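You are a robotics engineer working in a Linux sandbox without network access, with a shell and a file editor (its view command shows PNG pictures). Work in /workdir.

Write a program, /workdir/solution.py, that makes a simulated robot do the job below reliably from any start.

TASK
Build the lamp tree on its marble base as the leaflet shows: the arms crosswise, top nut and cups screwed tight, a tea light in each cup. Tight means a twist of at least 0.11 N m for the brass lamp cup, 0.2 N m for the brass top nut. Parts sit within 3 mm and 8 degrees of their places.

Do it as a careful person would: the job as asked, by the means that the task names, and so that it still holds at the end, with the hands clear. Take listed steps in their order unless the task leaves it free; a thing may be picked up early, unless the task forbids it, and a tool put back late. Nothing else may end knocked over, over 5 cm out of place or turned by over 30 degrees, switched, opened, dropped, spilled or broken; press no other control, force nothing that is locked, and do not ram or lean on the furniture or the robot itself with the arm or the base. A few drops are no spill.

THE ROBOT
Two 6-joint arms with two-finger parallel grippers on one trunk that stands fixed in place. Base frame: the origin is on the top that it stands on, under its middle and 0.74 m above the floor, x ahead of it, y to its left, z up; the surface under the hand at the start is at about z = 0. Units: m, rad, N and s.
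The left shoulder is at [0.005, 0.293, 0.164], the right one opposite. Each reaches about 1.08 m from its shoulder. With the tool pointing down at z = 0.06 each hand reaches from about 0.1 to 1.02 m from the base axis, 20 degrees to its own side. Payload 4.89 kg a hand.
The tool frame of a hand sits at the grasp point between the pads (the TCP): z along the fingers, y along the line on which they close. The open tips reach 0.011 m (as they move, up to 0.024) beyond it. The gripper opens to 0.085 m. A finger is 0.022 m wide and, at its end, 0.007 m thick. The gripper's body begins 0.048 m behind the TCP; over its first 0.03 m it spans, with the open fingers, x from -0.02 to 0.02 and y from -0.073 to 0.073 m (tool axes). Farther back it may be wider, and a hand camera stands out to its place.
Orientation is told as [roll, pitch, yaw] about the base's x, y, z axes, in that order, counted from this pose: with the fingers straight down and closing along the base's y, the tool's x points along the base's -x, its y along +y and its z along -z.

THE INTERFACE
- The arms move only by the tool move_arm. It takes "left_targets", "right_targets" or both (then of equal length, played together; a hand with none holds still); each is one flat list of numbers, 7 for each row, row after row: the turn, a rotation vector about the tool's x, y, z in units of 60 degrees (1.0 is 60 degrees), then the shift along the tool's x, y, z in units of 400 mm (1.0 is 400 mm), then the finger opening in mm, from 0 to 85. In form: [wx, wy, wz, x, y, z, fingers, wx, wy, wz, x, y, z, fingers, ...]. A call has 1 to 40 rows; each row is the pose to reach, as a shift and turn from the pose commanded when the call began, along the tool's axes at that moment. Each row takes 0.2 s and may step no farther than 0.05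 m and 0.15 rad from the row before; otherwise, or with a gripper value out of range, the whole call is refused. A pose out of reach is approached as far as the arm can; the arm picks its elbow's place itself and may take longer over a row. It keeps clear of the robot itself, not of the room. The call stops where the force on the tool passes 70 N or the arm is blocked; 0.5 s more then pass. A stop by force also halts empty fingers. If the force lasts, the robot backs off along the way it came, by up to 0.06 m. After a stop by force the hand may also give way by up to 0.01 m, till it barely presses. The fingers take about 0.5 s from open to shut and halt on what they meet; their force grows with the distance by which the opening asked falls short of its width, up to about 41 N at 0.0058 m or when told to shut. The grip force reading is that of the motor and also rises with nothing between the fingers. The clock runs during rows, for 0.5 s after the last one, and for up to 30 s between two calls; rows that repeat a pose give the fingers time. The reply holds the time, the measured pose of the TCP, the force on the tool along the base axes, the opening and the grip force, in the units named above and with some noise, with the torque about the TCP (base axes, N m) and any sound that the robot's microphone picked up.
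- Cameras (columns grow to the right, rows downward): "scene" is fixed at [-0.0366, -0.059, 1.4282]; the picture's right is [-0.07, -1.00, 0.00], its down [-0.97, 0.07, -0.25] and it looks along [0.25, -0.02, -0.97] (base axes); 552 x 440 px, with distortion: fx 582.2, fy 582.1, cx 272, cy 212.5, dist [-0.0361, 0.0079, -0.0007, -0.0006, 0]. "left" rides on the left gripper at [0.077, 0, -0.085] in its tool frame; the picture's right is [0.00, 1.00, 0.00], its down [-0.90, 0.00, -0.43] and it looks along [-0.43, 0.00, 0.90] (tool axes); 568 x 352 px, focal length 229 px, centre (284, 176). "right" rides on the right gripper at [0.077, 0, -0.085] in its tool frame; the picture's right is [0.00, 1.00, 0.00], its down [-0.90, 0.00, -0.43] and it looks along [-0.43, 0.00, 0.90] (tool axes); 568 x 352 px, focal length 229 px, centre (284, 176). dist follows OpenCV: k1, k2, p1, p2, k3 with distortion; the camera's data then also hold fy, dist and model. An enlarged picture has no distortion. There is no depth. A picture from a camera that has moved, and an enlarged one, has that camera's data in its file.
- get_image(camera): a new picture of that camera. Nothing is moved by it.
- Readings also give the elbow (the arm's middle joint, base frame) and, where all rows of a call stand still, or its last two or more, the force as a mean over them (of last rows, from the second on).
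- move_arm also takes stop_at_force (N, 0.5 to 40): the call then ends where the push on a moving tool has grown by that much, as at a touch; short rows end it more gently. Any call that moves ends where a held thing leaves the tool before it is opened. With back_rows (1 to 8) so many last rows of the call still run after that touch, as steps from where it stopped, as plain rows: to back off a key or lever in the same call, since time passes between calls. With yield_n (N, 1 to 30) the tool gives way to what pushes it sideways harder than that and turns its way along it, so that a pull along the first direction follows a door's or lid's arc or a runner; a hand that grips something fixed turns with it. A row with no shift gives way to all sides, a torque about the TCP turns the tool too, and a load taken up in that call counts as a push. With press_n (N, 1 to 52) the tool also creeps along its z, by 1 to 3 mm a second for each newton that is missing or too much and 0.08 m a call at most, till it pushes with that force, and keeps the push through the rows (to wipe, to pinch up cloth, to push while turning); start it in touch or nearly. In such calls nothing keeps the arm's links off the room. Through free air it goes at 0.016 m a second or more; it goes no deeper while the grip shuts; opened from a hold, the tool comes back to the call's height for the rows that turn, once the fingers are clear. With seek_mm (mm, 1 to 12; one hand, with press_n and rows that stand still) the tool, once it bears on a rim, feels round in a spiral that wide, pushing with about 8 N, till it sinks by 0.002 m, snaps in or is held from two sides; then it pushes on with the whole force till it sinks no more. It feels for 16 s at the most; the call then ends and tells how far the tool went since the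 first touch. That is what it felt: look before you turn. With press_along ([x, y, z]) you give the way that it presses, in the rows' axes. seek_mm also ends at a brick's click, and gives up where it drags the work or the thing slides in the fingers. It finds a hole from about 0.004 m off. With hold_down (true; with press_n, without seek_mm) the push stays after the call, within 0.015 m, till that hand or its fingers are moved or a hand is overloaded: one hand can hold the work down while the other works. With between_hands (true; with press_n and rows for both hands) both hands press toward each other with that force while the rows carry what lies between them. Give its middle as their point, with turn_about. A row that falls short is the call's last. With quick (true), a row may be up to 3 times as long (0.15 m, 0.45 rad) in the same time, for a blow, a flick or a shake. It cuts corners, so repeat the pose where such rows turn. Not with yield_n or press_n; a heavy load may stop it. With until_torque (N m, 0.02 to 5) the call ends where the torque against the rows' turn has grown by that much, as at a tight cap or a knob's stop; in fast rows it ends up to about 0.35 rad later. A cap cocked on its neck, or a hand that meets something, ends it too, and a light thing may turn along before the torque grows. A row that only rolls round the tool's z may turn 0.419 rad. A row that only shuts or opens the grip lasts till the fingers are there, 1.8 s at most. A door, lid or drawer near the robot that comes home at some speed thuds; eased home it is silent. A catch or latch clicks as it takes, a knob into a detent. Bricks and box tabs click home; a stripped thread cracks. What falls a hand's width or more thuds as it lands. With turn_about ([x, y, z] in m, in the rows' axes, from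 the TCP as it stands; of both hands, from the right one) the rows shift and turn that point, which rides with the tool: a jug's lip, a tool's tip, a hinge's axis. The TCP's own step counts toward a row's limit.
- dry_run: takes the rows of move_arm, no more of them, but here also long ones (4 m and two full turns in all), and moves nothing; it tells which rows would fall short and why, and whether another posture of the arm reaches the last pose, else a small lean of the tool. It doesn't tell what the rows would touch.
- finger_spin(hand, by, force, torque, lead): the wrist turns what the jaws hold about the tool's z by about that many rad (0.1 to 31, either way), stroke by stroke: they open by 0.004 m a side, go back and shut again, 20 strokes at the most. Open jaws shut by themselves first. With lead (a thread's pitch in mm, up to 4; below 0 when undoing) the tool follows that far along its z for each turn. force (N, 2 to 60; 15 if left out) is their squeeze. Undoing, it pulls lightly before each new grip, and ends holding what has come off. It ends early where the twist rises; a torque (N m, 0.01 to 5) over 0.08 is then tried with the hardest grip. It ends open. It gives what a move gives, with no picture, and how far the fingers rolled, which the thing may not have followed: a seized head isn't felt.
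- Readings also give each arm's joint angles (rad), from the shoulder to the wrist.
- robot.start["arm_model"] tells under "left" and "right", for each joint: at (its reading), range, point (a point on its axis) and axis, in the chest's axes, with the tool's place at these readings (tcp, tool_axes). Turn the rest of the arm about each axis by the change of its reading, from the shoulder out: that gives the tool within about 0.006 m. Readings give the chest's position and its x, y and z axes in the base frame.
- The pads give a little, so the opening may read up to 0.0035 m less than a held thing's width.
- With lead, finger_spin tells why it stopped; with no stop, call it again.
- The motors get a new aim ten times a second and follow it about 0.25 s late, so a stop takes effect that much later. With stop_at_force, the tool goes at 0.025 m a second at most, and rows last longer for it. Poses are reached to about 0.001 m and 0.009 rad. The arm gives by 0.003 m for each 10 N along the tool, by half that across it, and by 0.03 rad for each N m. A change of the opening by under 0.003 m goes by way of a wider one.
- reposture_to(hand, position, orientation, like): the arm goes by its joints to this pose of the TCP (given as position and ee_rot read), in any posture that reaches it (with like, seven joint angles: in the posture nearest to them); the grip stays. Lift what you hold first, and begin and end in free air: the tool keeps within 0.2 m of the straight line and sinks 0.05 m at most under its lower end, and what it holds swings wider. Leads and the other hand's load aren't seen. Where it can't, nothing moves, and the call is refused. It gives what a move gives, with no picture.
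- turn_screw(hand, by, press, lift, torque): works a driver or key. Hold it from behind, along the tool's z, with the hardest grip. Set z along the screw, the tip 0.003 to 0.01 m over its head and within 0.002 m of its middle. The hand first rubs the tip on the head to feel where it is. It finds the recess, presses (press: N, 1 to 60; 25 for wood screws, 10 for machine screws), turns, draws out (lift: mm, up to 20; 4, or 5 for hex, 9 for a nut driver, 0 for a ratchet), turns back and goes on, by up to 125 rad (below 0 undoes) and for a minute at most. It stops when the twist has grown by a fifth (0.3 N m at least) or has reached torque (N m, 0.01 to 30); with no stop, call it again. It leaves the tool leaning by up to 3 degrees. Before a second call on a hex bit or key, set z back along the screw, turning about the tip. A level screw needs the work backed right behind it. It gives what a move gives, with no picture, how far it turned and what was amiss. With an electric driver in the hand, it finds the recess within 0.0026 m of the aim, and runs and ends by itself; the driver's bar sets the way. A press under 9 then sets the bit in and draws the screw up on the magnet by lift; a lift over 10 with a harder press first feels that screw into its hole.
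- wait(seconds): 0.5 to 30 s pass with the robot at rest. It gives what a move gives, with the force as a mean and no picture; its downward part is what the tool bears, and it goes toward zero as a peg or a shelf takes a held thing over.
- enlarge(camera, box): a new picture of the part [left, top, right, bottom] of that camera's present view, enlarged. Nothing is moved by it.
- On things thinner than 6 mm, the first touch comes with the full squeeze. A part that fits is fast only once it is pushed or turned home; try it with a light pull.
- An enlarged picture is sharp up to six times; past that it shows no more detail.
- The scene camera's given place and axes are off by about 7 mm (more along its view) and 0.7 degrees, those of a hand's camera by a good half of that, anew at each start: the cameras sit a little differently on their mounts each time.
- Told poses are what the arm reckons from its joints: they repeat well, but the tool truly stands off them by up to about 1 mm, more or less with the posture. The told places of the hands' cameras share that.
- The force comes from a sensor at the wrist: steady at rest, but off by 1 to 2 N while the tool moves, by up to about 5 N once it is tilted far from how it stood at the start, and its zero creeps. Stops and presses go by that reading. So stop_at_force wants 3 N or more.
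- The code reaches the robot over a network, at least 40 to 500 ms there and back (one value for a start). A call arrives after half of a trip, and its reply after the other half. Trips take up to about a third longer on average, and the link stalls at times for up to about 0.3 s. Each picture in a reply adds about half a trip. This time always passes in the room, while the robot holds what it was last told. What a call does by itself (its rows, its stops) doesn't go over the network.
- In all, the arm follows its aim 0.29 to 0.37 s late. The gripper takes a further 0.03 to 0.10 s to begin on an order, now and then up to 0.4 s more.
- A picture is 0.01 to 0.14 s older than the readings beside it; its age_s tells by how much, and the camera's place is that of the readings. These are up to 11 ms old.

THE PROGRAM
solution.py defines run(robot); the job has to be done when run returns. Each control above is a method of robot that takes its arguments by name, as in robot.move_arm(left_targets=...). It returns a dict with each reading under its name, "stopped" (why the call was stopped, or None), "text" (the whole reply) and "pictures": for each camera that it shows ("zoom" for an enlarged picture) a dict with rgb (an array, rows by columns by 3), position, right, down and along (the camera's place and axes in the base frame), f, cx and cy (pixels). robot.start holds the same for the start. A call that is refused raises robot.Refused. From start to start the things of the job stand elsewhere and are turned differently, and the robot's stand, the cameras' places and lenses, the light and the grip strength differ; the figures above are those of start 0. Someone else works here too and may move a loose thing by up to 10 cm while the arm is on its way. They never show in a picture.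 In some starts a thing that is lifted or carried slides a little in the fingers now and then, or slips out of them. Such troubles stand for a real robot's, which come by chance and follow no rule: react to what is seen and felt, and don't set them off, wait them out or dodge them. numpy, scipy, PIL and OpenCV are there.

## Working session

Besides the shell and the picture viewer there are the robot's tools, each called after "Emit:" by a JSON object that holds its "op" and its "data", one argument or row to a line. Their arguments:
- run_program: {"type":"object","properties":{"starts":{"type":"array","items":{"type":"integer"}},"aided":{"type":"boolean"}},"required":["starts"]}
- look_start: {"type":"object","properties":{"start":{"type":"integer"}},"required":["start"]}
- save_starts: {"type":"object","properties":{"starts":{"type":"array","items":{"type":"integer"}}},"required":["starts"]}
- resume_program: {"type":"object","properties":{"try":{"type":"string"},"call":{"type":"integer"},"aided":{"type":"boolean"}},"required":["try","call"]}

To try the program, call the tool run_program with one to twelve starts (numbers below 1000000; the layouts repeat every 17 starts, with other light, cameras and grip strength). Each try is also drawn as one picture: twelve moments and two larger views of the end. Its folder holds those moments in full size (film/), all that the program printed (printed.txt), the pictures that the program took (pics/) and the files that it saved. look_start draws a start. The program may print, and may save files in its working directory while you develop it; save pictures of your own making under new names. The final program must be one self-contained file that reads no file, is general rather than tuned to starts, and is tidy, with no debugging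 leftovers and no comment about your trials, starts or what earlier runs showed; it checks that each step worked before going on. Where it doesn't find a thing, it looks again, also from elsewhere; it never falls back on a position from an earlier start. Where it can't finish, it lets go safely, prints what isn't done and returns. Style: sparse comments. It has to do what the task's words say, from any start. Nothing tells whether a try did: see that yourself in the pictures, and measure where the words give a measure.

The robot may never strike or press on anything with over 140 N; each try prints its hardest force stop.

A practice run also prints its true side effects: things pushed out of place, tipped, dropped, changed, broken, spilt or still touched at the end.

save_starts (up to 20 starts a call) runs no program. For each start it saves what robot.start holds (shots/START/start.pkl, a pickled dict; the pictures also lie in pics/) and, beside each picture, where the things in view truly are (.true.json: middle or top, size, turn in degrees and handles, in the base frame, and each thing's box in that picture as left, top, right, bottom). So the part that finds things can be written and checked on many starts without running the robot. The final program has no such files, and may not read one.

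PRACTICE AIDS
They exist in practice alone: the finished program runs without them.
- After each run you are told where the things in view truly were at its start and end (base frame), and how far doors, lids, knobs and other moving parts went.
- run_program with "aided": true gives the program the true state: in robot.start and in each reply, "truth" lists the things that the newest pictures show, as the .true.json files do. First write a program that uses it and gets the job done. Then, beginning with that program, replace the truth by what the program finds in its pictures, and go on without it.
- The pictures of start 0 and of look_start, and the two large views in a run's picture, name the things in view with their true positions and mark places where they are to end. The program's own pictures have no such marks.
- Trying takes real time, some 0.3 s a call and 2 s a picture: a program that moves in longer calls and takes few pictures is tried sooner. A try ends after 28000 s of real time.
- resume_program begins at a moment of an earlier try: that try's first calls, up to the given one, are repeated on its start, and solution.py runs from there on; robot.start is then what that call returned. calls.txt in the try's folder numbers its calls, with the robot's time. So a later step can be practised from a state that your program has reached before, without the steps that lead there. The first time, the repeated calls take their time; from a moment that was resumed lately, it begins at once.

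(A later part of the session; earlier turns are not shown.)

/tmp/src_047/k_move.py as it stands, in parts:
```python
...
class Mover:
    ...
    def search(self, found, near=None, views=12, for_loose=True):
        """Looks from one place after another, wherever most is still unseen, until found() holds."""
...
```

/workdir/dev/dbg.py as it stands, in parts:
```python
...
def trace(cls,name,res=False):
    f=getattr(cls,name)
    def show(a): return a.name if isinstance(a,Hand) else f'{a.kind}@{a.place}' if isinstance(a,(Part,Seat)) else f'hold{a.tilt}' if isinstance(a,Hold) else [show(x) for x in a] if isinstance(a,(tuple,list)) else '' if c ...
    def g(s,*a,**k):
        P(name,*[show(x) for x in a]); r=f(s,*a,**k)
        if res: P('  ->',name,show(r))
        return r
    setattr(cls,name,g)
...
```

```bash
cd /workdir && grep -n -i "base\|tight\|seat" runs/047_start81/trace.txt | cut -c1-220 | head -70; cat dev/dbg.py | head -80
```

```text
1:[   7.7 c7 p2]   fit basex1 pics[2] sup 0.84 at [ 0.2673  0.0259 -0.    ] moved [-2.9 -4.2 -0. ] no truth 0.1s
4:[  35.6 c24 p6]   fit basex1 pics[4] sup 0.95 at [0.2695 0.0332 0.0022] moved [2.2 7.3 2.2] no truth 0.1s
5:[  35.6 c24 p6]   fit basex1 pics[4] sup 0.96 at [0.2695 0.0332 0.0021] moved [ 0.  0. -0.] no truth 0.1s
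6:[  35.6 c24 p6]   fit basex1 pics[5] sup 0.90 at [0.2674 0.0313 0.0024] moved [0.1 5.4 2.4] no truth 0.1s
7:[  35.6 c24 p6]   fit basex1 pics[5] sup 0.90 at [0.2674 0.0311 0.0023] moved [-0.  -0.2 -0.1] no truth 0.1s
8:[  35.6 c24 p6]   fit basex1 pics[6] sup 0.90 at [0.2699 0.0302 0.0022] moved [2.6 4.3 2.2] no truth 0.1s
9:[  35.6 c24 p6]   fit basex1 pics[6] sup 0.89 at [0.2701 0.03   0.0024] moved [ 0.2 -0.1  0.3] no truth 0.1s
10:[  35.6 c24 p6]   fit basex1 pics[4, 5, 6] sup 0.91 at [0.269  0.0316 0.    ] moved [-0.1  0.1  0. ] no truth 0.1s
13:[  62.5 c38 p9]   fit basex1 pics[7] sup 0.87 at [ 0.2628  0.0344 -0.0031] moved [-6.2  2.9 -3.1] no truth 0.1s
14:[  62.5 c38 p9]   fit basex1 pics[7] sup 0.89 at [ 0.2626  0.0346 -0.0026] moved [-0.2  0.2  0.4] no truth 0.1s
15:[  62.5 c38 p9]   fit basex1 pics[8] sup 0.90 at [ 0.269   0.0257 -0.0027] moved [ 0.1 -5.9 -2.7] no truth 0.1s
16:[  62.5 c38 p9]   fit basex1 pics[8] sup 0.90 at [ 0.2691  0.0256 -0.0025] moved [ 0.  -0.1  0.1] no truth 0.1s
17:[  62.5 c38 p9]   fit basex1 pics[9] sup 0.89 at [ 0.2742  0.0352 -0.0019] moved [ 5.2  3.6 -1.9] no truth 0.1s
18:[  62.5 c38 p9]   fit basex1 pics[9] sup 0.91 at [ 0.2744  0.0354 -0.0019] moved [0.2 0.2 0. ] no truth 0.1s
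19:[  62.5 c38 p9]   fit basex1 pics[7, 8, 9] sup 0.90 at [ 0.2686  0.0321 -0.    ] moved [-0.  -0.1 -0. ] no truth 0.1s
52:[ 113.2 c87 p36]   fit basex1 pics[36] sup 0.84 at [ 0.2688  0.0308 -0.    ] moved [ 0.1 -1.4  0. ] no truth 0.1s
53:[ 120.2 c94 p38]   fit basex1 pics[37, 38] sup 0.91 at [ 0.2693  0.0313 -0.0001] moved [ 0.5  0.6 -0.1] no truth 0.3s
75:[ 156.3 c116 p39] seated right red bead@[0.2693 0.0313 0.032 ]
77:[ 157.3 c118 p40]   -> seated red bead@[0.2697 0.0311 0.0287]
92:[ 185.4 c137 p43]   fit basex1 pics[43] sup 0.85 at [ 0.2692  0.0327 -0.    ] moved [-0.1  1.4 -0. ] no truth 0.1s
93:[ 190.6 c143 p45]   fit basex1 pics[44, 45] sup 0.97 at [ 0.2688  0.0315 -0.0001] moved [-0.4 -1.2 -0.1] no truth 0.2s
117:[ 230.2 c168 p46] seated right long arm@[0.2688 0.0315 0.072 ]
119:[ 231.2 c170 p47]   -> seated long arm@[0.269  0.0317 0.0718]
133:[ 253.3 c185 p50]   fit basex1 pics[50] sup 0.76 at [0.269  0.0308 0.    ] moved [ 0.2 -0.7  0. ] no truth 0.1s
135:[ 260.1 c192 p52]   fit basex1 pics[51, 52] sup 0.86 at [ 0.2691  0.0315 -0.0007] moved [ 0.2  0.7 -0.7] no truth 0.2s
155:[ 288.4 c210 p53] seated right green bead@[0.2691 0.0315 0.087 ]
157:[ 289.4 c212 p54]   -> seated green bead@[0.2692 0.0309 0.0874]
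172:[ 318.0 c233 p57]   fit basex1 pics[57] sup 0.82 at [0.2687 0.032  0.    ] moved [-0.4  0.5 -0. ] no truth 0.1s
174:[ 324.7 c240 p59]   fit basex1 pics[58, 59] sup 0.88 at [ 0.269   0.0315 -0.0006] moved [ 0.3 -0.5 -0.6] no truth 0.2s
188:[ 345.5 c253 p60] seated right short arm@[0.269  0.0315 0.142 ]
190:[ 346.6 c255 p61]   -> seated short arm@[0.2692 0.0317 0.1417]
206:[ 374.8 c274 p64]   fit basex1 pics[64] sup 0.85 at [0.269  0.0317 0.    ] moved [-0.   0.2  0. ] no truth 0.1s
209:[ 380.1 c280 p66]   fit basex1 pics[65, 66] sup 0.89 at [ 0.269   0.0316 -0.0004] moved [-0.1 -0.1 -0.4] no truth 0.2s
223:[ 402.6 c296 p67] seated right top nut@[0.269  0.0316 0.157 ]
225:[ 403.6 c298 p68]   -> seated top nut@[0.269  0.0316 0.1644]
238:[ 634.8 c428 p68]   tighten top nut 0.2076 grip 22.1 F [0.2 0.4 0.9] [0.16, 0.23, 0.17, 0.14, 0.11, 0.04, 0.08, 0.19, 0.16, 0.15, 0.1, 0.02, 0.17, 0.23, 0.17, 0.12, 0.08, 0.03, 0.14, 0.21, 0.16, 0.12, 0.07, 0.09, 0.2
239:[ 670.2 c447 p68] seated right top nut@[0.269  0.0316 0.157 ]
241:[ 671.2 c449 p69]   -> seated top nut@[0.2692 0.0316 0.1574]
259:[ 705.1 c471 p72]   fit basex1 pics[72] sup 0.84 at [0.2687 0.0319 0.    ] moved [-0.2  0.3  0. ] no truth 0.1s
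276:[ 734.7 c492 p75] seated right cup@[ 0.2194 -0.055   0.087 ]
278:[ 735.7 c494 p76]   -> seated cup@[ 0.2195 -0.0554  0.0893]
285:[ 828.7 c546 p76]   tighten cup 0.24 grip 21.8 F [-0.9  4.2  0.4] [0.08, 0.06, 0.05, 0.14, 0.15, 0.17, 0.18, 0.18, 0.18, 0.18, 0.18, 0.19, 0.17, 0.16, 0.18, 0.21, 0.25]
286:[ 831.1 c548 p76] seated right cup@[ 0.2194 -0.055   0.087 ]
288:[ 832.2 c550 p77]   -> seated cup@[ 0.2176 -0.0545  0.0868]
307:[ 865.3 c570 p80]   fit basex1 pics[80] sup 0.97 at [0.2682 0.0317 0.    ] moved [-0.6 -0.2  0. ] no truth 0.1s
324:[ 890.1 c590 p83] seated right cup@[0.3198 0.1179 0.087 ]
326:[ 891.2 c592 p84]   -> seated cup@[0.3194 0.1174 0.0887]
336:[1001.5 c661 p84]   tighten cup 0.24 grip 23.4 F [ 3.5 -2.   0.4] [0.19, 0.18, 0.19, 0.2, 0.18, 0.18, 0.18, 0.19, 0.19, 0.26, 0.24]
337:[1004.0 c663 p84] seated right cup@[0.3198 0.1179 0.087 ]
339:[1005.0 c665 p85]   -> seated cup@[0.3206 0.1176 0.0865]
359:[1038.3 c689 p89]   fit basex1 pics[89] sup 0.92 at [0.2682 0.0322 0.    ] moved [-0.   0.6  0. ] no truth 0.1s
376:[1061.5 c706 p92] seated right cup@[ 0.3273 -0.0031  0.157 ]
378:[1062.5 c708 p93]   -> seated cup@[ 0.3273 -0.0037  0.1591]
390:[1185.4 c790 p93]   tighten cup 0.24 grip 22.1 F [ 2.1 -3.8  0.1] [0.16, 0.15, 0.15, 0.06, 0.08, 0.16, 0.19, 0.18, 0.2, 0.22, 0.21, 0.21, 0.2, 0.21, 0.21, 0.21, 0.32]
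391:[1188.3 c792 p93] seated right cup@[ 0.3273 -0.0031  0.157 ]
393:[1189.3 c794 p94]   -> seated cup@[ 0.3271 -0.004   0.1565]
412:[1225.2 c816 p97]   fit basex1 pics[97] sup 0.88 at [0.267 0.033 0.   ] moved [-1.1  0.7  0. ] no truth 0.1s
429:[1249.7 c835 p100] seated left cup@[0.2115 0.0678 0.157 ]
431:[1250.7 c837 p101]   -> seated cup@[0.2108 0.0681 0.1596]
443:[1378.1 c918 p101]   tighten cup 0.24 grip 12.6 F [3.9 1.5 0.6] [0.43]
444:[1381.2 c920 p101] seated left cup@[0.2115 0.0678 0.157 ]
446:[1382.3 c922 p102]   -> seated None
447:[1382.3 c922 p102] TROUBLE the cup is tight but not down on its seat ['step', 'g', 'fasten'] [('left', array([0.2134, 0.0696, 0.2399, 0.51  , 0.009 ]), 0.0541), ('right', array([ 0.3303, -0.3198,  0.55  ,  0.002 , -0
448:[1386.7 c926 p103] look_at_seat cup@[0.2115 0.0678 0.157 ]
451:[1391.7 c931 p105]   fit basex1 pics[105] sup 0.82 at [0.2493 0.0447 0.    ] moved [-1.9 -4.3  0. ] no truth 0.1s
454:[1391.7 c931 p105]   fit basex1 pics[105] sup 0.59 at [0.2493 0.0446 0.    ] moved [-1.9 -4.3  0. ] no truth 0.1s
457:[1391.7 c932 p106]   fit basex1 pics[106] sup 0.44 at [0.5896 0.1436 0.    ] moved [  5.4 -10.4   0. ] no truth 0.1s
460:[1391.7 c932 p106]   fit basex1 pics[106] sup 0.40 at [ 0.5896  0.1436 -0.    ] moved [  5.4 -10.4  -0. ] no truth 0.1s
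463:[1391.7 c933 p107]   fit basex1 pics[107] sup 0.20 at [0.2554 0.0467 0.    ] moved [-11.6  13.8  -0. ] no truth 0.1s
466:[1391.7 c933 p107]   fit basex1 pics[107] sup 0.19 at [0.2536 0.0469 0.    ] moved [-13.5  13.9  -0. ] no truth 0.1s


# ======== dev only
import pickle,time,traceback
np.set_printoptions(precision=4,suppress=True,linewidth=200)
NAMES={'marble lamp base':'base','long lamp arm':'long arm','short lamp arm':'short arm','brass top nut':'top nut','brass lamp cup':'cup'}
class D: truth=[]; log=[]; rig=None; calls=0; pics=0; verbose=False; scene=None; npic=0; keep=True; quiet=False
_TR=open('trace.txt','w')
def P(*a): print(f"[{D.rig.reading['clock'] if D.rig else 0:6.1f} c{D.calls} p{D.npic}]",*a,file=_TR,flush=True)
def true_near(part):
    T=[t for t in D.truth if NAMES.get(t['name'],t['name'])==part.kind]
    if not T: return 'no truth'
    c=part.at([0,0,HEIGHT[part.kind]/2]); t=min(T,key=lambda t:np.linalg.norm(t['centre']-c))
    y=f" dyaw {np.degrees(wrap(heading(part.frame)-np.radians(t['yaw']),np.pi/2)):.1f}" if part.kind in('base','long arm','short arm') else ''
    return f"err {np.round((c-t['centre'])*1000,1)} tilt {t['tilt']}/{np.degrees(part.lean):.1f}{y}"
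class Spy:
    def __init__(s,r): s._r=r; s.start=r.start; s.Refused=r.Refused
    def __getattr__(s,k):
        f=getattr(s._r,k)
        def g(**kw):
            r=f(**kw); D.calls+=1
            if r.get('pictures'):
                D.npic+=1
                if 'truth' in r: D.truth=r['truth']
            if k=='move_arm':
                h='left' if 'left_targets' in kw else 'right'
                ex=[l for l in r['text'].split('\n') if not l.startswith(('left','right','chest','clock','stops so')) and l.strip()]
                if D.verbose or r['stopped'] or any('sound' in l.lower() or 'hear' in l.lower() for l in ex):
                    P('   mv',h,len(kw[h+'_targets'])//7,{a:b for a,b in kw.items() if 'targets' not in a},r[h+'_position'],r[h+'_ee_rot'],'F',r[h+'_ft_force'],'T',r[h+'_ft_torque'],'w',r[h+'_grip_width'],r[h+'_grasp_force'],'|',r['stopped'],'|',' / '.join(ex)[:200])
            elif k=='wait' and D.verbose:
                h=D.verbose
                P('   wt',r[h+'_position'],r[h+'_ee_rot'],'F',r[h+'_ft_force'],'T',r[h+'_ft_torque'],'w',r[h+'_grip_width'],r[h+'_grasp_force'])
            return r
        return g
_Rig_init=Rig.__init__
def _ri(s,robot): _Rig_init(s,robot); D.rig=s
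Rig.__init__=_ri
_Pic_init=Picture.__init__
def _pi(s,data,camera,place,balls,held):
    _Pic_init(s,data,camera,place,balls,held); s.n=D.npic
    if D.keep: D.log.append(dict(n=D.npic,data={k:(cv2.imencode('.png',v)[1] if k=='rgb' else v) for k,v in data.items()},cam=dict(camera.__dict__),place=place,balls=balls,held=[(p.kind,p.place,p.frame) for p in held],truth=D.truth,
        tree=[(p.kind,p.place.copy(),p.frame.copy()) for p in (D.scene.tree if D.scene else [])],loose=[(p.kind,p.place.copy(),p.frame.copy()) for p in (D.scene.loose if D.scene else [])],fits=[]))
Picture.__init__=_pi
_Scene_init=Scene.__init__
def _si(s,a): _Scene_init(s,a); D.scene=s
Scene.__init__=_si
_fit=fit
def fit(parts,pictures,doubt,covers=(),axes=np.eye(3),pivot=None,camera_doubt=(0,)*6):
    before=[(p.kind,p.place.copy(),p.frame.copy()) for p in parts]; t=time.process_time()
    r=_fit(parts,pictures,doubt,covers,axes,pivot,camera_doubt)
    if D.quiet: return r
    if D.keep: D.log[-1]['fits'].append(dict(before=before,after=[(p.kind,p.place.copy(),p.frame.copy()) for p in parts],pics=[p.n for p in pictures],doubt=doubt,covers=[(p.kind,p.place.copy(),p.frame.copy()) for p in covers],axes=axes,pivot=pivot,support=r))
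    P(f"  fit {parts[0].kind}x{len(parts)} pics{[p.n for p in pictures]} sup {r:.2f} at {parts[0].place} moved {np.round((parts[0].place-before[0][1])*1000,1)}",true_near(parts[0]),f'{time.process_time()-t:.1f}s')
    return r
_match=match
def match(picture,part,reach,covers,backdrop=False):
    q=D.quiet; D.quiet=True; g=(part.kind,part.place.copy(),part.frame.copy()); r=_match(picture,part,reach,covers,backdrop); D.quiet=q
    if not q: P(f'    match {part.kind} pic {picture.n} {r:.2f} at {part.place}',true_near(part)); note(picture,g,reach,covers,part,r)
    return r
def note(picture,g,reach,covers,part,r):
    if D.keep: D.log[-1].setdefault('matches',[]).append(dict(before=g,reach=reach,covers=[(p.kind,p.place.copy(),p.frame.copy()) for p in covers],after=(part.kind,part.place.copy(),part.frame.copy()),merit=r))
_maw=match_any_way
def match_any_way(picture,part,reach,covers,backdrop):
    D.quiet=True; t=time.process_time(); g=(part.kind,part.place.copy(),part.frame.copy()); r=_maw(picture,part,reach,covers,backdrop); D.quiet=False
    P(f'    any way {part.kind} pic {picture.n} {r:.2f} at {part.middle} lean {np.degrees(part.lean):.0f}',true_near(part),f'{time.process_time()-t:.1f}s'); note(picture,g,reach,covers,part,r); return r
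_forget=Scene.forget
def _fg(s,part): P('  forget',part.kind,part.place,true_near(part)); _forget(s,part)
Scene.forget=_fg
def trace(cls,name,res=False):
    f=getattr(cls,name)
    def show(a): return a.name if isinstance(a,Hand) else f'{a.kind}@{a.place}' if isinstance(a,(Part,Seat)) else f'hold{a.tilt}' if isinstance(a,Hold) else [show(x) for x in a] if isinstance(a,(tuple,list)) else '' if callable(a) else np.round(a,3) if isinstance(a,float) else a
    def g(s,*a,**k):
        P(name,*[show(x) for x in a]); r=f(s,*a,**k)
        if res: P('  ->',name,show(r))
        return r
    setattr(cls,name,g)
def finish():
    pickle.dump(dict(log=D.log,table=(D.scene.table.felt,D.scene.table.covered,D.scene.table.prisms,D.scene.table.bounds)),open('log.pkl','wb'))
    P('cpu',time.process_time())
```

```bash
cd /workdir && sed -n 425,530p runs/047_start81/trace.txt | cut -c1-260; sed -n 905,925p runs/047_start81/calls.txt | cut -c1-250
```

```text
[1243.4 c832 p100]    wt [0.2111, 0.0678, 0.1908] [0.0, 0.003, -0.522] F [-2.0, 1.7, 1.4] T [-0.01, 0.12, 0.02] w 0.0452 22.0
[1244.4 c832 p100]   -> lower -0.0
[1246.8 c833 p100]   stroke 1.05 went 1.05 grip 21.6 F [-3.2 -0.7  0.9] T -0.01 False
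[1249.7 c835 p100]   -> put True
[1249.7 c835 p100] seated left cup@[0.2115 0.0678 0.157 ]
[1250.7 c837 p101]   fit cupx1 pics[101] sup 0.86 at [0.2108 0.0681 0.1596] moved [-0.8  0.3  0.8] no truth 0.1s
[1250.7 c837 p101]   -> seated cup@[0.2108 0.0681 0.1596]
[1250.7 c837 p101] fasten left cup@[0.2115 0.0678 0.157 ]
[1267.8 c845 p101]   stroke 2.09 went 2.10 grip 8.8 F [-6.2 -1.   1.4] T -0.02 False
[1279.1 c852 p101]   stroke 2.09 went 2.11 grip 8.5 F [-5.1 -0.9  0.7] T 0.01 False
[1290.5 c859 p101]   stroke 2.09 went 2.09 grip 8.2 F [-6.9  2.2  2.3] T 0.0 False
[1303.9 c868 p101]   stroke 2.09 went 2.09 grip 7.3 F [-5.6 -1.2  1.6] T 0.0 False
[1315.3 c875 p101]   stroke 2.09 went 2.10 grip 6.7 F [-6.3 -0.7  1.3] T 0.0 False
[1327.1 c882 p101]   stroke 2.09 went 2.11 grip 6.3 F [-6.5 -1.4  1.4] T 0.0 False
[1338.4 c889 p101]   stroke 2.09 went 2.08 grip 6.8 F [-9.2  1.   3.1] T 0.05 False
[1352.7 c899 p101]   stroke 2.09 went 2.10 grip 7.9 F [-9.6  1.2  3.2] T 0.04 False
[1362.8 c908 p101]    mv left 15 {'until_torque': 0.12} [0.2123, 0.0658, 0.1878] [-0.003, -0.007, -1.387] F [0.3, 0.7, 0.3] T [-0.1, 0.14, 0.0] w 0.0416 0.5 | stopped in row 15 (left hand): the held thing left the tool; the commanded pose is now the measured o
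[1366.8 c908 p101]   stroke 2.09 went 1.91 grip 0.5 F [0.3 0.7 0.3] T 0.0 True
[1378.1 c918 p101]   tighten cup 0.24 grip 12.6 F [3.9 1.5 0.6] [0.43]
[1381.2 c920 p101] seated left cup@[0.2115 0.0678 0.157 ]
[1382.3 c922 p102]   fit cupx1 pics[102] sup 0.29 at [0.2159 0.0652 0.1637] moved [ 4.4 -2.6  5. ] no truth 0.1s
[1382.3 c922 p102]   -> seated None
[1382.3 c922 p102] TROUBLE the cup is tight but not down on its seat ['step', 'g', 'fasten'] [('left', array([0.2134, 0.0696, 0.2399, 0.51  , 0.009 ]), 0.0541), ('right', array([ 0.3303, -0.3198,  0.55  ,  0.002 , -0.    ]), 0.0543)]
[1386.7 c926 p103] look_at_seat cup@[0.2115 0.0678 0.157 ]
[1386.7 c926 p103] search  [0.267 0.033 0.   ]
[1387.9 c927 p103] search  [0.267 0.033 0.   ]
[1391.7 c931 p105]   fit basex1 pics[105] sup 0.82 at [0.2493 0.0447 0.    ] moved [-1.9 -4.3  0. ] no truth 0.1s
[1391.7 c931 p105]   fit long armx3 pics[105] sup 0.49 at [0.2493 0.0447 0.072 ] moved [-0. -0.  0.] no truth 0.1s
[1391.7 c931 p105]   fit short armx3 pics[105] sup 0.37 at [0.2493 0.0447 0.142 ] moved [-0.  0. -0.] no truth 0.1s
[1391.7 c931 p105]   fit basex1 pics[105] sup 0.59 at [0.2493 0.0446 0.    ] moved [-1.9 -4.3  0. ] no truth 0.1s
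[1391.7 c931 p105]   fit long armx3 pics[105] sup 0.12 at [0.2493 0.0446 0.072 ] moved [-0. -0.  0.] no truth 0.1s
[1391.7 c931 p105]   fit short armx3 pics[105] sup 0.19 at [0.2493 0.0446 0.142 ] moved [ 0.  0. -0.] no truth 0.1s
[1391.7 c932 p106]   fit basex1 pics[106] sup 0.44 at [0.5896 0.1436 0.    ] moved [  5.4 -10.4   0. ] no truth 0.1s
[1391.7 c932 p106]   fit long armx3 pics[106] sup 0.09 at [0.5896 0.1436 0.072 ] moved [-0.  0. -0.] no truth 0.1s
[1391.7 c932 p106]   fit short armx3 pics[106] sup 0.14 at [0.5896 0.1436 0.142 ] moved [-0. -0. -0.] no truth 0.1s
[1391.7 c932 p106]   fit basex1 pics[106] sup 0.40 at [ 0.5896  0.1436 -0.    ] moved [  5.4 -10.4  -0. ] no truth 0.1s
[1391.7 c932 p106]   fit long armx3 pics[106] sup 0.12 at [0.5896 0.1436 0.072 ] moved [-0. -0. -0.] no truth 0.1s
[1391.7 c932 p106]   fit short armx3 pics[106] sup 0.14 at [0.5896 0.1436 0.142 ] moved [0. 0. 0.] no truth 0.1s
[1391.7 c933 p107]   fit basex1 pics[107] sup 0.20 at [0.2554 0.0467 0.    ] moved [-11.6  13.8  -0. ] no truth 0.1s
[1391.7 c933 p107]   fit long armx3 pics[107] sup 0.15 at [0.2554 0.0467 0.072 ] moved [-0.  0.  0.] no truth 0.1s
[1391.7 c933 p107]   fit short armx3 pics[107] sup 0.25 at [0.2554 0.0467 0.142 ] moved [ 0.  0. -0.] no truth 0.1s
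[1391.7 c933 p107]   fit basex1 pics[107] sup 0.19 at [0.2536 0.0469 0.    ] moved [-13.5  13.9  -0. ] no truth 0.1s
[1391.7 c933 p107]   fit long armx3 pics[107] sup 0.12 at [0.2536 0.0469 0.072 ] moved [-0.  0. -0.] no truth 0.1s
[1391.7 c933 p107]   fit short armx3 pics[107] sup 0.20 at [0.2536 0.0469 0.142 ] moved [ 0. -0.  0.] no truth 0.1s
[1391.7 c933 p107] search  [0.2493 0.0447 0.    ]
[1398.0 c936 p108]   fit basex1 pics[108] sup 0.93 at [ 0.2506  0.0437 -0.    ] moved [ 1.3 -1.  -0. ] no truth 0.1s
[1398.0 c936 p108]   fit long armx3 pics[108] sup 0.77 at [0.2506 0.0437 0.072 ] moved [-0. -0. -0.] no truth 0.1s
[1398.0 c936 p108]   fit short armx3 pics[108] sup 0.65 at [0.2506 0.0437 0.142 ] moved [-0. -0. -0.] no truth 0.1s
[1399.6 c937 p108] seated left cup@[0.184  0.0573 0.157 ]
[1400.7 c939 p109]   fit cupx1 pics[109] sup 0.88 at [0.1837 0.0568 0.1567] moved [-0.3 -0.5 -2.1] no truth 0.1s
[1400.7 c939 p109]   -> seated cup@[0.1837 0.0568 0.1567]
[1400.7 c939 p109]   -> look_at_seat ['left', 'cup@[0.1837 0.0568 0.1567]']
[1400.7 c939 p109] fasten left cup@[0.184  0.0573 0.157 ]
[1411.3 c946 p109]    mv left 15 {'until_torque': 0.12} [0.1839, 0.0573, 0.1866] [0.0, 0.002, -1.193] F [1.2, 0.6, 0.4] T [-0.06, 0.19, -0.18] w 0.0447 7.5 | stopped in row 15 (left hand): the torque grew by the amount asked; the commanded pose is now the meas
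[1415.1 c946 p109]   stroke 2.09 went 1.98 grip 7.5 F [1.2 0.6 0.4] T -0.18 True
[1432.1 c962 p109]   tighten cup 0.24 grip 22.7 F [0.1 4.5 1.2] [0.17, 0.18, 0.18, 0.2, 0.2, 0.14, 0.2, 0.18, 0.19, 0.2, 0.28]
[1435.0 c964 p109] seated left cup@[0.184  0.0573 0.157 ]
[1436.0 c966 p110]   fit cupx1 pics[110] sup 0.92 at [0.1843 0.058  0.157 ] moved [ 0.4  0.7 -1.8] no truth 0.1s
[1436.0 c966 p110]   -> seated cup@[0.1843 0.058  0.157 ]
[1436.0 c966 p110]   -> fasten None
[1436.0 c966 p110]   -> install cup@[0.184  0.0573 0.157 ]
[1436.0 c966 p110] install tea light@[ 0.2272 -0.0535  0.1   ]
[1436.0 c966 p110] search  [ 0.3162  0.1645 -0.    ]
[1436.0 c966 p110] search  [ 0.4714  0.1575 -0.    ]
[1436.0 c966 p110] search  [ 0.3185  0.2425 -0.    ]
[1436.0 c966 p110] search  [ 0.3906  0.3287 -0.    ]
[1436.0 c966 p110] search  [0.5537 0.2478 0.    ]
[1436.0 c966 p110] search  [ 0.1922 -0.1544  0.    ]
[1436.0 c966 p110] search  None
[1436.0 c966 p110] search  [ 0.2506  0.0437 -0.    ]
[1436.0 c966 p110] pick left tea light@[ 0.4199 -0.1235  0.    ] hold0.0
[1446.2 c974 p112]     any way tea light pic 112 0.99 at [ 0.4224 -0.1213  0.009 ] lean 0 no truth 2.0s
[1462.2 c985 p112]   forget tea light [ 0.4224 -0.1213  0.    ] no truth
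[1465.3 c987 p112]   -> pick True
[1465.3 c987 p112] put left tea light@[ 0.2272 -0.0535  0.1   ]
[1465.3 c987 p112] aim left tea light@[ 0.2272 -0.0535  0.1   ]
[1465.3 c987 p112] search  [ 0.2506  0.0437 -0.    ]
[1471.0 c991 p113]   fit basex1 pics[113] sup 0.94 at [ 0.2506  0.0433 -0.    ] moved [ 0.1 -0.4 -0. ] no truth 0.1s
[1471.0 c991 p113]   fit long armx3 pics[113] sup 0.65 at [0.2506 0.0433 0.072 ] moved [-0. -0.  0.] no truth 0.1s
[1471.0 c991 p113]   fit short armx3 pics[113] sup 0.70 at [0.2506 0.0433 0.142 ] moved [-0. -0. -0.] no truth 0.1s
[1478.6 c998 p115]   fit cupx1 pics[114, 115] sup 0.66 at [ 0.2272 -0.0531  0.0872] moved [0.9 0.5 0.2] no truth 0.3s
[1478.6 c998 p115]   -> aim [np.float64(0.012), np.float64(0.654), np.float64(0.0)]
[1480.1 c999 p115] inspect left
[1481.2 c1001 p116]   fit tea lightx1 pics[116] sup 0.91 at [ 0.2267 -0.0525  0.1379] moved [ 0.3 -0.6  0.4] no truth 0.1s
[1481.2 c1001 p116]   fit tea lightx1 pics[116] sup 0.90 at [ 0.2266 -0.0526  0.1379] moved [ 0.3 -0.6  0.4] no truth 0.0s
[1481.2 c1001 p116]   fit tea lightx1 pics[116] sup 0.89 at [ 0.2266 -0.0526  0.1379] moved [ 0.3 -0.6  0.4] no truth 0.1s
[1481.2 c1001 p116]   fit tea lightx1 pics[116] sup 0.90 at [ 0.2267 -0.0525  0.1379] moved [ 0.3 -0.6  0.4] no truth 0.1s
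[1481.2 c1001 p116]   -> inspect True
[1488.5 c1007 p116] lower left 0.1 0.01
[1488.5 c1008 p116]    mv left 17 {'stop_at_force': 4} [0.2278, -0.0531, 0.1336] [0.0, -0.002, 0.653] F [0.7, 0.3, 0.9] T [-0.01, 0.1, -0.02] w 0.0377 22.9 | stopped in row 16 (left hand): the force on the tool changed by as much as was asked; the commanded po
[1492.2 c1009 p116]    wt [0.2278, -0.0532, 0.1336] [0.0, -0.002, 0.653] F [1.2, 0.1, 1.0] T [0.02, 0.19, -0.02] w 0.0377 23.1
[1493.3 c1009 p116]   -> lower -0.0
[1495.8 c1011 p116]   -> put True
[1495.8 c1011 p116] seated left tea light@[ 0.2272 -0.0531  0.1   ]
[1496.8 c1013 p117]   fit tea lightx1 pics[117] sup 0.98 at [ 0.2278 -0.0534  0.1001] moved [ 0.7 -0.3  0.1] no truth 0.1s
[1496.8 c1013 p117]   -> seated tea light@[ 0.2278 -0.0534  0.1001]
[1496.8 c1013 p117]   -> install tea light@[ 0.2278 -0.0534  0.1   ]
[1496.8 c1013 p117] install tea light@[0.2751 0.1403 0.1   ]
[1496.8 c1013 p117] search  [ 0.3162  0.1645 -0.    ]
[1496.8 c1013 p117] search  [ 0.4714  0.1575 -0.    ]
[1496.8 c1013 p117] search  [ 0.3185  0.2425 -0.    ]
[1496.8 c1013 p117] search  [ 0.3906  0.3287 -0.    ]
[1496.8 c1013 p117] search  [0.5537 0.2478 0.    ]
[1496.8 c1013 p117] search  [ 0.1922 -0.1544  0.    ]
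[1496.8 c1013 p117] search  [ 0.4224 -0.1213  0.    ]
[1496.8 c1013 p117] search  [ 0.4224 -0.1213  0.    ]
905 1360.7 s move_arm
906 1361.7 s wait
907 1362.8 s move_arm
908 1366.8 s move_arm
909 1367.9 s move_arm
910 1369.6 s move_arm
911 1370.7 s wait
912 1371.6 s move_arm
913 1372.7 s wait
914 1373.6 s move_arm
915 1374.6 s wait
916 1376.2 s move_arm
917 1377.1 s move_arm
918 1378.1 s wait
919 1379.9 s move_arm
920 1381.2 s move_arm
921 1382.3 s wait
922 1382.3 s enlarge
923 1383.6 s move_arm
924 1385.5 s move_arm
925 1386.7 s move_arm
```

```bash
cd /workdir && grep -n "tighten\|fit basex\|TROUBLE" runs/047_start82/trace.txt | cut -c1-420 | tail -32; cat src/g_rig.py
```

```text
13:[  67.2 c37 p9]   fit basex1 pics[7] sup 0.84 at [ 0.3221 -0.0623  0.0019] moved [1.  0.2 1.9] no truth 0.2s
14:[  67.2 c37 p9]   fit basex1 pics[7] sup 0.92 at [ 0.3216 -0.0618  0.0029] moved [-0.4  0.5  1. ] no truth 0.1s
15:[  67.2 c37 p9]   fit basex1 pics[8] sup 0.87 at [ 0.3211 -0.0615  0.003 ] moved [0.1 1.  3. ] no truth 0.1s
16:[  67.2 c37 p9]   fit basex1 pics[8] sup 0.87 at [ 0.3212 -0.0616  0.003 ] moved [ 0.  -0.2  0. ] no truth 0.1s
17:[  67.2 c37 p9]   fit basex1 pics[9] sup 0.87 at [ 0.321  -0.0621  0.0019] moved [-0.   0.4  1.9] no truth 0.2s
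18:[  67.2 c37 p9]   fit basex1 pics[9] sup 0.90 at [ 0.3211 -0.062   0.0021] moved [0.1 0.1 0.2] no truth 0.1s
19:[  67.2 c37 p9]   fit basex1 pics[7, 8, 9] sup 0.88 at [ 0.3215 -0.062  -0.    ] moved [ 0.2 -0.1 -0. ] no truth 0.1s
52:[ 141.6 c89 p37]   fit basex1 pics[37] sup 0.74 at [ 0.3204 -0.062   0.    ] moved [-1.1 -0.   0. ] no truth 0.1s
53:[ 150.1 c96 p39]   fit basex1 pics[38, 39] sup 0.87 at [ 0.3215 -0.0621 -0.0003] moved [ 1.1 -0.1 -0.3] no truth 0.3s
91:[ 220.2 c134 p44]   fit basex1 pics[44] sup 0.81 at [ 0.3211 -0.0617 -0.    ] moved [-0.4  0.3 -0. ] no truth 0.1s
92:[ 227.3 c140 p46]   fit basex1 pics[45, 46] sup 0.95 at [ 0.3216 -0.0621  0.0001] moved [ 0.5 -0.3  0.1] no truth 0.2s
127:[ 300.1 c178 p51]   fit basex1 pics[51] sup 0.90 at [ 0.3221 -0.0625 -0.    ] moved [ 0.5 -0.5  0. ] no truth 0.1s
129:[ 308.6 c185 p53]   fit basex1 pics[52, 53] sup 0.87 at [ 0.3217 -0.0622 -0.0004] moved [-0.4  0.3 -0.4] no truth 0.2s
165:[ 374.6 c223 p58]   fit basex1 pics[58] sup 0.80 at [ 0.3215 -0.062   0.    ] moved [-0.3  0.2  0. ] no truth 0.1s
167:[ 381.3 c229 p60]   fit basex1 pics[59, 60] sup 0.85 at [ 0.3218 -0.0623  0.0002] moved [ 0.3 -0.3  0.2] no truth 0.2s
199:[ 439.2 c263 p65]   fit basex1 pics[65] sup 0.81 at [ 0.3215 -0.0622  0.    ] moved [-0.3  0.1  0. ] no truth 0.1s
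202:[ 446.1 c269 p67]   fit basex1 pics[66, 67] sup 0.94 at [ 0.3218 -0.0623 -0.0003] moved [ 0.3 -0.1 -0.3] no truth 0.2s
229:[ 681.0 c387 p69]   tighten top nut 0.23520000000000005 grip 21.0 F [-1.   1.5  3.2] [0.1, 0.2, 0.16, 0.21, 0.16, 0.15, 0.12, 0.07, 0.2, 0.22, 0.2, 0.17, 0.14, 0.11, 0.17, 0.24, 0.21, 0.19, 0.13, 0.09, 0.21, 0.22, 0.21, 0.16, 0.11, 0.08, 0.21, 0.24, 0.2, 0.15, 0.09, 0.18, 0.25, 0.21, 0.18, 0.16, 0.08, 0.15, 0.19]
250:[ 745.4 c423 p74]   fit basex1 pics[74] sup 0.80 at [ 0.3226 -0.063  -0.    ] moved [ 2.7 -3.3 -0. ] no truth 0.1s
253:[ 745.4 c423 p74]   fit basex1 pics[74] sup 0.70 at [ 0.3225 -0.063  -0.    ] moved [ 2.7 -3.3 -0. ] no truth 0.1s
257:[ 750.5 c426 p75]   fit basex1 pics[75] sup 0.99 at [ 0.3217 -0.0624 -0.    ] moved [-0.8  0.6  0. ] no truth 0.1s
284:[ 890.1 c500 p79]   tighten cup 0.24 grip 20.2 F [-0.6  2.6  0.2] [0.17, 0.18, 0.18, 0.18, 0.17, 0.19, 0.18, 0.19, 0.25]
331:[1008.2 c567 p87]   fit basex1 pics[87] sup 0.93 at [ 0.3207 -0.063   0.    ] moved [-1.  -0.5  0. ] no truth 0.1s
359:[1180.9 c669 p91]   tighten cup 0.24 grip 20.4 F [ 0.4 -3.1  0.5] [0.07, 0.14, 0.15, 0.17, 0.2, 0.19, 0.2, 0.19, 0.2, 0.2, 0.19, 0.2, 0.19, 0.2, 0.2, 0.29, 0.38]
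381:[1216.8 c692 p95]   fit basex1 pics[95] sup 0.90 at [ 0.3218 -0.0624  0.    ] moved [1.1 0.5 0. ] no truth 0.1s
412:[1376.9 c785 p99]   tighten cup 0.24 grip 20.9 F [-0.7 -0.8  0.5] [0.17, 0.17, 0.2, 0.19, 0.19, 0.21, 0.2, 0.21, 0.2, 0.2, 0.24, 0.38]
460:[1457.4 c831 p107]   fit basex1 pics[107] sup 1.00 at [ 0.3218 -0.0627  0.    ] moved [ 0.  -0.3  0. ] no truth 0.1s
491:[1628.9 c933 p111]   tighten cup 0.24 grip 20.9 F [ 0.9  0.6 -1.1] [0.2, 0.2, 0.18, 0.2, 0.2, 0.2, 0.2, 0.48]
513:[1667.0 c958 p115]   fit basex1 pics[115] sup 0.83 at [ 0.3203 -0.0626  0.    ] moved [-1.5  0.1  0. ] no truth 0.1s
551:[1737.9 c1004 p122]   fit basex1 pics[122] sup 0.88 at [ 0.3202 -0.063   0.    ] moved [-0.1 -0.5  0. ] no truth 0.1s
614:[1865.5 c1083 p133]   fit basex1 pics[133] sup 0.85 at [ 0.3211 -0.0641  0.    ] moved [ 0.9 -1.1 -0. ] no truth 0.1s
677:[1980.5 c1153 p144]   fit basex1 pics[144] sup 0.92 at [ 0.322  -0.0615  0.    ] moved [0.9 2.6 0. ] no truth 0.1s


# ---------------------------------------------------------------- moving, feeling and looking

HANDS = ("left", "right")
OTHER_HAND = {"left": "right", "right": "left"}
WIDE_OPEN = 0.085
STILL = (np.zeros(3), np.zeros(3))


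class Load:
    """A held part, with its pose in the tool frame."""

    def __init__(self, part, hold, tool):
        self.kind, self.hold = part.kind, hold
        self.note(part, tool)

    def note(self, part, tool):
        self.inside = Part(self.kind, tool[1].T @ (part.place - tool[0]), tool[1].T @ part.frame)

    def part(self, tool):
        return Part(self.kind, tool[0] + tool[1] @ self.inside.place, tool[1] @ self.inside.frame)

    def tool_for(self, place, yaw):
        """The tool's place and frame for setting the part down there."""
        frame = self.hold.part_frame(yaw) @ self.inside.frame.T
        return place - frame @ self.inside.place, frame

    def balls(self):
        balls = self.inside.balls()
        return np.c_[self.inside.at(balls[:, :3]), balls[:, 3]]


class Hand:
    """One hand's controls in terms of poses."""

    def __init__(self, rig, name):
        self.rig, self.name, self.arm = rig, name, Arm(name, rig.reading)
        self.camera = Camera(rig.reading["pictures"][name], self.tool)
        self.asked, self.load = WIDE_OPEN, None

    @property
    def other(self):
        return self.rig.hands[OTHER_HAND[self.name]]

    def read(self, what):
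        return np.array(self.rig.reading[f"{self.name}_{what}"])

    @property
    def tool(self):
        return self.read("position"), Rotation.from_euler("xyz", self.read("ee_rot")).as_matrix() @ DOWNWARD

    @property
    def pose(self):
        place, frame = self.tool
        return np.r_[place, yaw_and_tilt(frame)]

    @property
    def width(self):
        return float(self.read("grip_width"))

    @property
    def rolled(self):
        """The wrist's roll, counted clockwise."""
        return self.read("joint angles")[6] * self.arm.flip[1]

    def grips(self, hold):
        return -0.004 < self.width - hold.width < (0.008 if hold.spin else 0.002)

    def balls(self):
        return self.arm.balls(*self.tool, self.width, np.delete(self.read("joint angles"), 2))

    def send(self, steps, **options):
        """Plays rows of (turn, shift) in the tool's axes; tells why they stopped, or None."""
        rows = [[*np.divide(spin, np.pi / 3), *np.divide(shift, 0.4), 1000 * self.asked] for spin, shift in steps]
        stopped = self.rig.move({self.name + "_targets": np.ravel(rows).tolist(), **options})
        if self.load and not self.grips(self.load.hold):
            raise Trouble(f"the {self.load.kind} slipped out of the fingers")
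        return stopped

    def go(self, goal, swing):
        """Moves straight to a pose, swinging the yaw about that far."""
        for _ in range(8):
            now, (place, frame) = self.pose, self.tool
            swing += wrap(goal[3] - now[3] - swing)
            poses = between(now, np.r_[goal[:3], now[3] + swing, goal[4]], 0.04, 0.12)
            if self.send([(turn_vector(frame.T @ tool_frame(*p[3:])), frame.T @ (p[:3] - place)) for p in poses[:22]]):
                raise Trouble(f"the {self.name} arm was stopped on its way")
            swing -= poses[:22][-1, 3] - now[3]
            miss = self.pose - goal
            if len(poses) <= 22 and np.linalg.norm(miss[:3]) < 0.004 and np.abs(wrap(miss[3:])).max() < 0.03:
                return
        raise NoWay(f"the {self.name} arm did not get to its place")

    def shift(self, offset, spin=(0, 0, 0), step=0.02, **options):
        """Shifts and turns the tool, both given in the base frame."""
        frame = self.tool[1]
        count = int(np.clip(np.ceil(max(np.linalg.norm(offset) / step, np.linalg.norm(spin) / 0.12)), 1, 40))
        return self.send([(s * frame.T @ spin, s * frame.T @ offset) for s in np.arange(1, count + 1) / count], **options)

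    def align(self, place, frame):
        """A short move, as exact as the arm's smallest steps allow."""
        for _ in range(3):
            self.rig.settle()
            now, facing = self.tool
            spin = turn_vector(frame @ facing.T)
            if abs(place - now).max() < 0.00065 and abs(spin).max() < 0.006:
                return
            if self.shift(place - now, spin):
                raise Trouble(f"the {self.name} arm was stopped on its way")
        if np.linalg.norm(place - self.tool[0]) > 0.003:
            raise NoWay(f"the {self.name} arm did not get to its place")

    def descend(self, place, frame):
        """Comes straight down to a pose, feeling its way."""
        self.align(np.r_[place[:2], self.pose[2]], frame)
        if self.shift(place - self.tool[0], step=0.004, stop_at_force=5):
            raise Trouble(f"the {self.name} hand met something on its way down")
        self.align(place, frame)

    def twist(self, angle, axis, lead=0.0, step=0.14, **options):
        """Turns the tool clockwise round an upright axis, sinking by lead for each turn."""
        place, frame = self.tool
        angles = np.linspace(0, angle, int(np.clip(np.ceil(abs(angle) / step), 1, 40)) + 1)[1:]
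        shifts = [axis + about_z(-a) @ (place - axis) - lead * a / (2 * np.pi) * UP - place for a in angles]
        return self.send([(-a * frame[2], frame.T @ shift) for a, shift in zip(angles, shifts)], **options)

    def roll(self, angle, step=0.4):
        angles = np.linspace(0, angle, int(abs(angle) / step) + 2)[1:]
        if self.send([(a * UP, np.zeros(3)) for a in angles]):
            raise Trouble(f"the {self.name} arm was stopped on its way")

    def grip(self, opening):
        if opening != self.asked:
            self.asked = opening
            self.send([STILL])

    def force(self):
        self.rig.settle()
        return self.read("ft_force")

    def torque(self):
        """The torque against a clockwise turn."""
        self.rig.settle()
        return self.read("ft_torque")[2]

    def view(self, pose):
        tool = pose[:3], tool_frame(*pose[3:])
        balls = np.vstack([self.arm.balls(*tool, self.width), self.other.balls(), MAST])
        return View(self.camera, tool, balls, [self.load.part(tool)] if self.load else [])

    def picture(self, points=None):
        """A picture; with points, enlarged to hold them."""
        self.rig.settle()
        if points is None:
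            data = self.rig.robot.get_image(camera=self.name)["pictures"][self.name]
        else:
            view = View(self.camera, self.tool, MAST, [])
            pixels = np.clip(view.project(np.reshape(points, (-1, 3))), 0, view.size)
            half = view.size / 2 * np.clip(((np.ptp(pixels, axis=0) + 6) / view.size).max(), 1 / 6, 1)
            middle = np.clip((pixels.min(0) + pixels.max(0)) / 2, half, view.size - half)
            box = np.round(np.r_[middle - half, middle + half]).astype(int).tolist()
            data = self.rig.robot.enlarge(camera=self.name, box=box)["pictures"]["zoom"]
        balls = np.vstack([self.balls(), self.other.balls(), MAST])
        return Picture(data, self.camera, self.tool[0], balls, [self.load.part(self.tool)] if self.load else [])


class Rig:
    """The robot with its newest readings."""

    def __init__(self, robot):
        self.robot, self.reading, self.settled = robot, robot.start, True
        self.hands = {name: Hand(self, name) for name in HANDS}

    def move(self, arguments):
        try:
            self.reading, self.settled = self.robot.move_arm(**arguments), False
        except self.robot.Refused as refusal:
            raise Trouble(f"a move was refused ({refusal})") from refusal
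        return self.reading["stopped"]

    def settle(self):
        if not self.settled:
            self.reading, self.settled = self.robot.wait(seconds=0.5), True
```

```bash
cd /workdir && python3 - <<'E'
import re,glob,numpy as np
for f in sorted(glob.glob('runs/04[57]_start*/trace.txt')):
    cur=None;out=[]
    for l in open(f):
        if ' fasten ' in l and '->' not in l and 'TROUBLE' not in l:
            cur=[l.split('fasten ')[1].split('@')[0],[]];out.append(cur)
        m=re.search(r'stroke .* F \[(.*?)\]',l)
        if m and cur: cur[1].append(np.array(m.group(1).split(),float))
    print(f.split('/')[1],' | '.join(f"{n[0]}{n.split()[1][0]} {np.linalg.norm(np.array(F)[:,:2],axis=1).max():.1f}" for n,F in out if F))
E
ls runs/047_start81/pics | sed -n 195,215p; ls runs/047_start81/film
```

```text
045_start504 lt 3.7 | lc 4.5 | rc 7.8 | rc 6.4 | lc 5.0
045_start521 lt 5.9 | rc 3.7 | lc 4.9 | rc 5.2
045_start526 lt 6.6 | rc 3.9 | rc 4.5 | rc 4.3 | rc 4.8
045_start571 lt 3.1 | lc 4.9 | lc 5.0 | lc 4.7 | lc 3.3
045_start601 lt 5.6 | rc 5.2 | lc 5.5 | lc 2.8 | rc 5.7
045_start607 rt 5.1 | lc 4.2 | lc 4.1 | rc 4.1 | rc 7.9
045_start624 rt 4.8 | lc 6.4 | lc 3.8 | rc 4.0 | rc 12.0
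045_start628 lt 6.3 | rc 7.1 | rc 4.6 | rc 3.2 | rc 1.4
045_start631 lt 5.5 | rc 4.1 | lc 4.4 | rc 4.8 | lc 6.5
045_start70 lt 7.9 | rc 5.6 | lc 4.7 | rc 5.6 | lc 6.0
045_start78 lt 0.6 | lc 3.8 | lc 4.6 | lc 4.9 | lc 4.7
045_start80 rt 7.6 | lc 6.2 | lc 2.2 | rc 3.9 | rc 12.0
047_start81 rt 3.9 | rc 1.1 | rc 5.7 | rc 3.3 | lc 9.7 | lc 1.3
047_start82 lt 5.3 | lc 3.1 | lc 3.6 | lc 3.8 | rc 5.1
047_start83 lt 5.0 | rc 6.1 | lc 4.4 | rc 6.9 | rc 8.0
047_start84 lt 6.7 | rc 5.6 | rc 4.2 | rc 5.5 | rc 5.0
047_start85 rt 5.3 | rc 5.5 | rc 3.8 | rc 3.6 | rc 5.8
047_start86 lt 3.9 | rc 3.7 | rc 3.8 | rc 4.4 | rc 5.3
047_start87 lt 3.7 | rc 3.8 | lc 1.0 | rc 4.3 | lc 5.9
047_start88 lt 4.0 | rc 3.7 | lc 4.5 | lc 4.9 | lc 4.5
047_start89 lt 3.9 | lc 4.9 | lc 5.9 | lc 4.6 | lc 9.3
047_start90 lt 4.1 | rc 4.8 | rc 4.3 | lc 3.7 | rc 4.7
047_start91 lt 5.3 | rc 4.2 | lc 0.6 | lc 7.6 | rc 8.7
047_start92 rt 4.9 | rc 4.8 | rc 3.6 | lc 5.1 | rc 10.1
255_zoom.json
255_zoom.png
268_right.json
268_right.png
272_zoom.json
272_zoom.png
275_zoom.json
275_zoom.png
279_zoom.json
279_zoom.png
292_zoom.json
292_zoom.png
298_right.json
298_right.png
301_zoom.json
301_zoom.png
312_right.json
312_right.png
315_zoom.json
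315_zoom.png
318_zoom.json
00_0s.png
01_56s.png
02_107s.png
03_170s.png
04_261s.png
05_409s.png
06_640s.png
07_791s.png
08_976s.png
09_1204s.png
10_1460s.png
11_1776s.png
```

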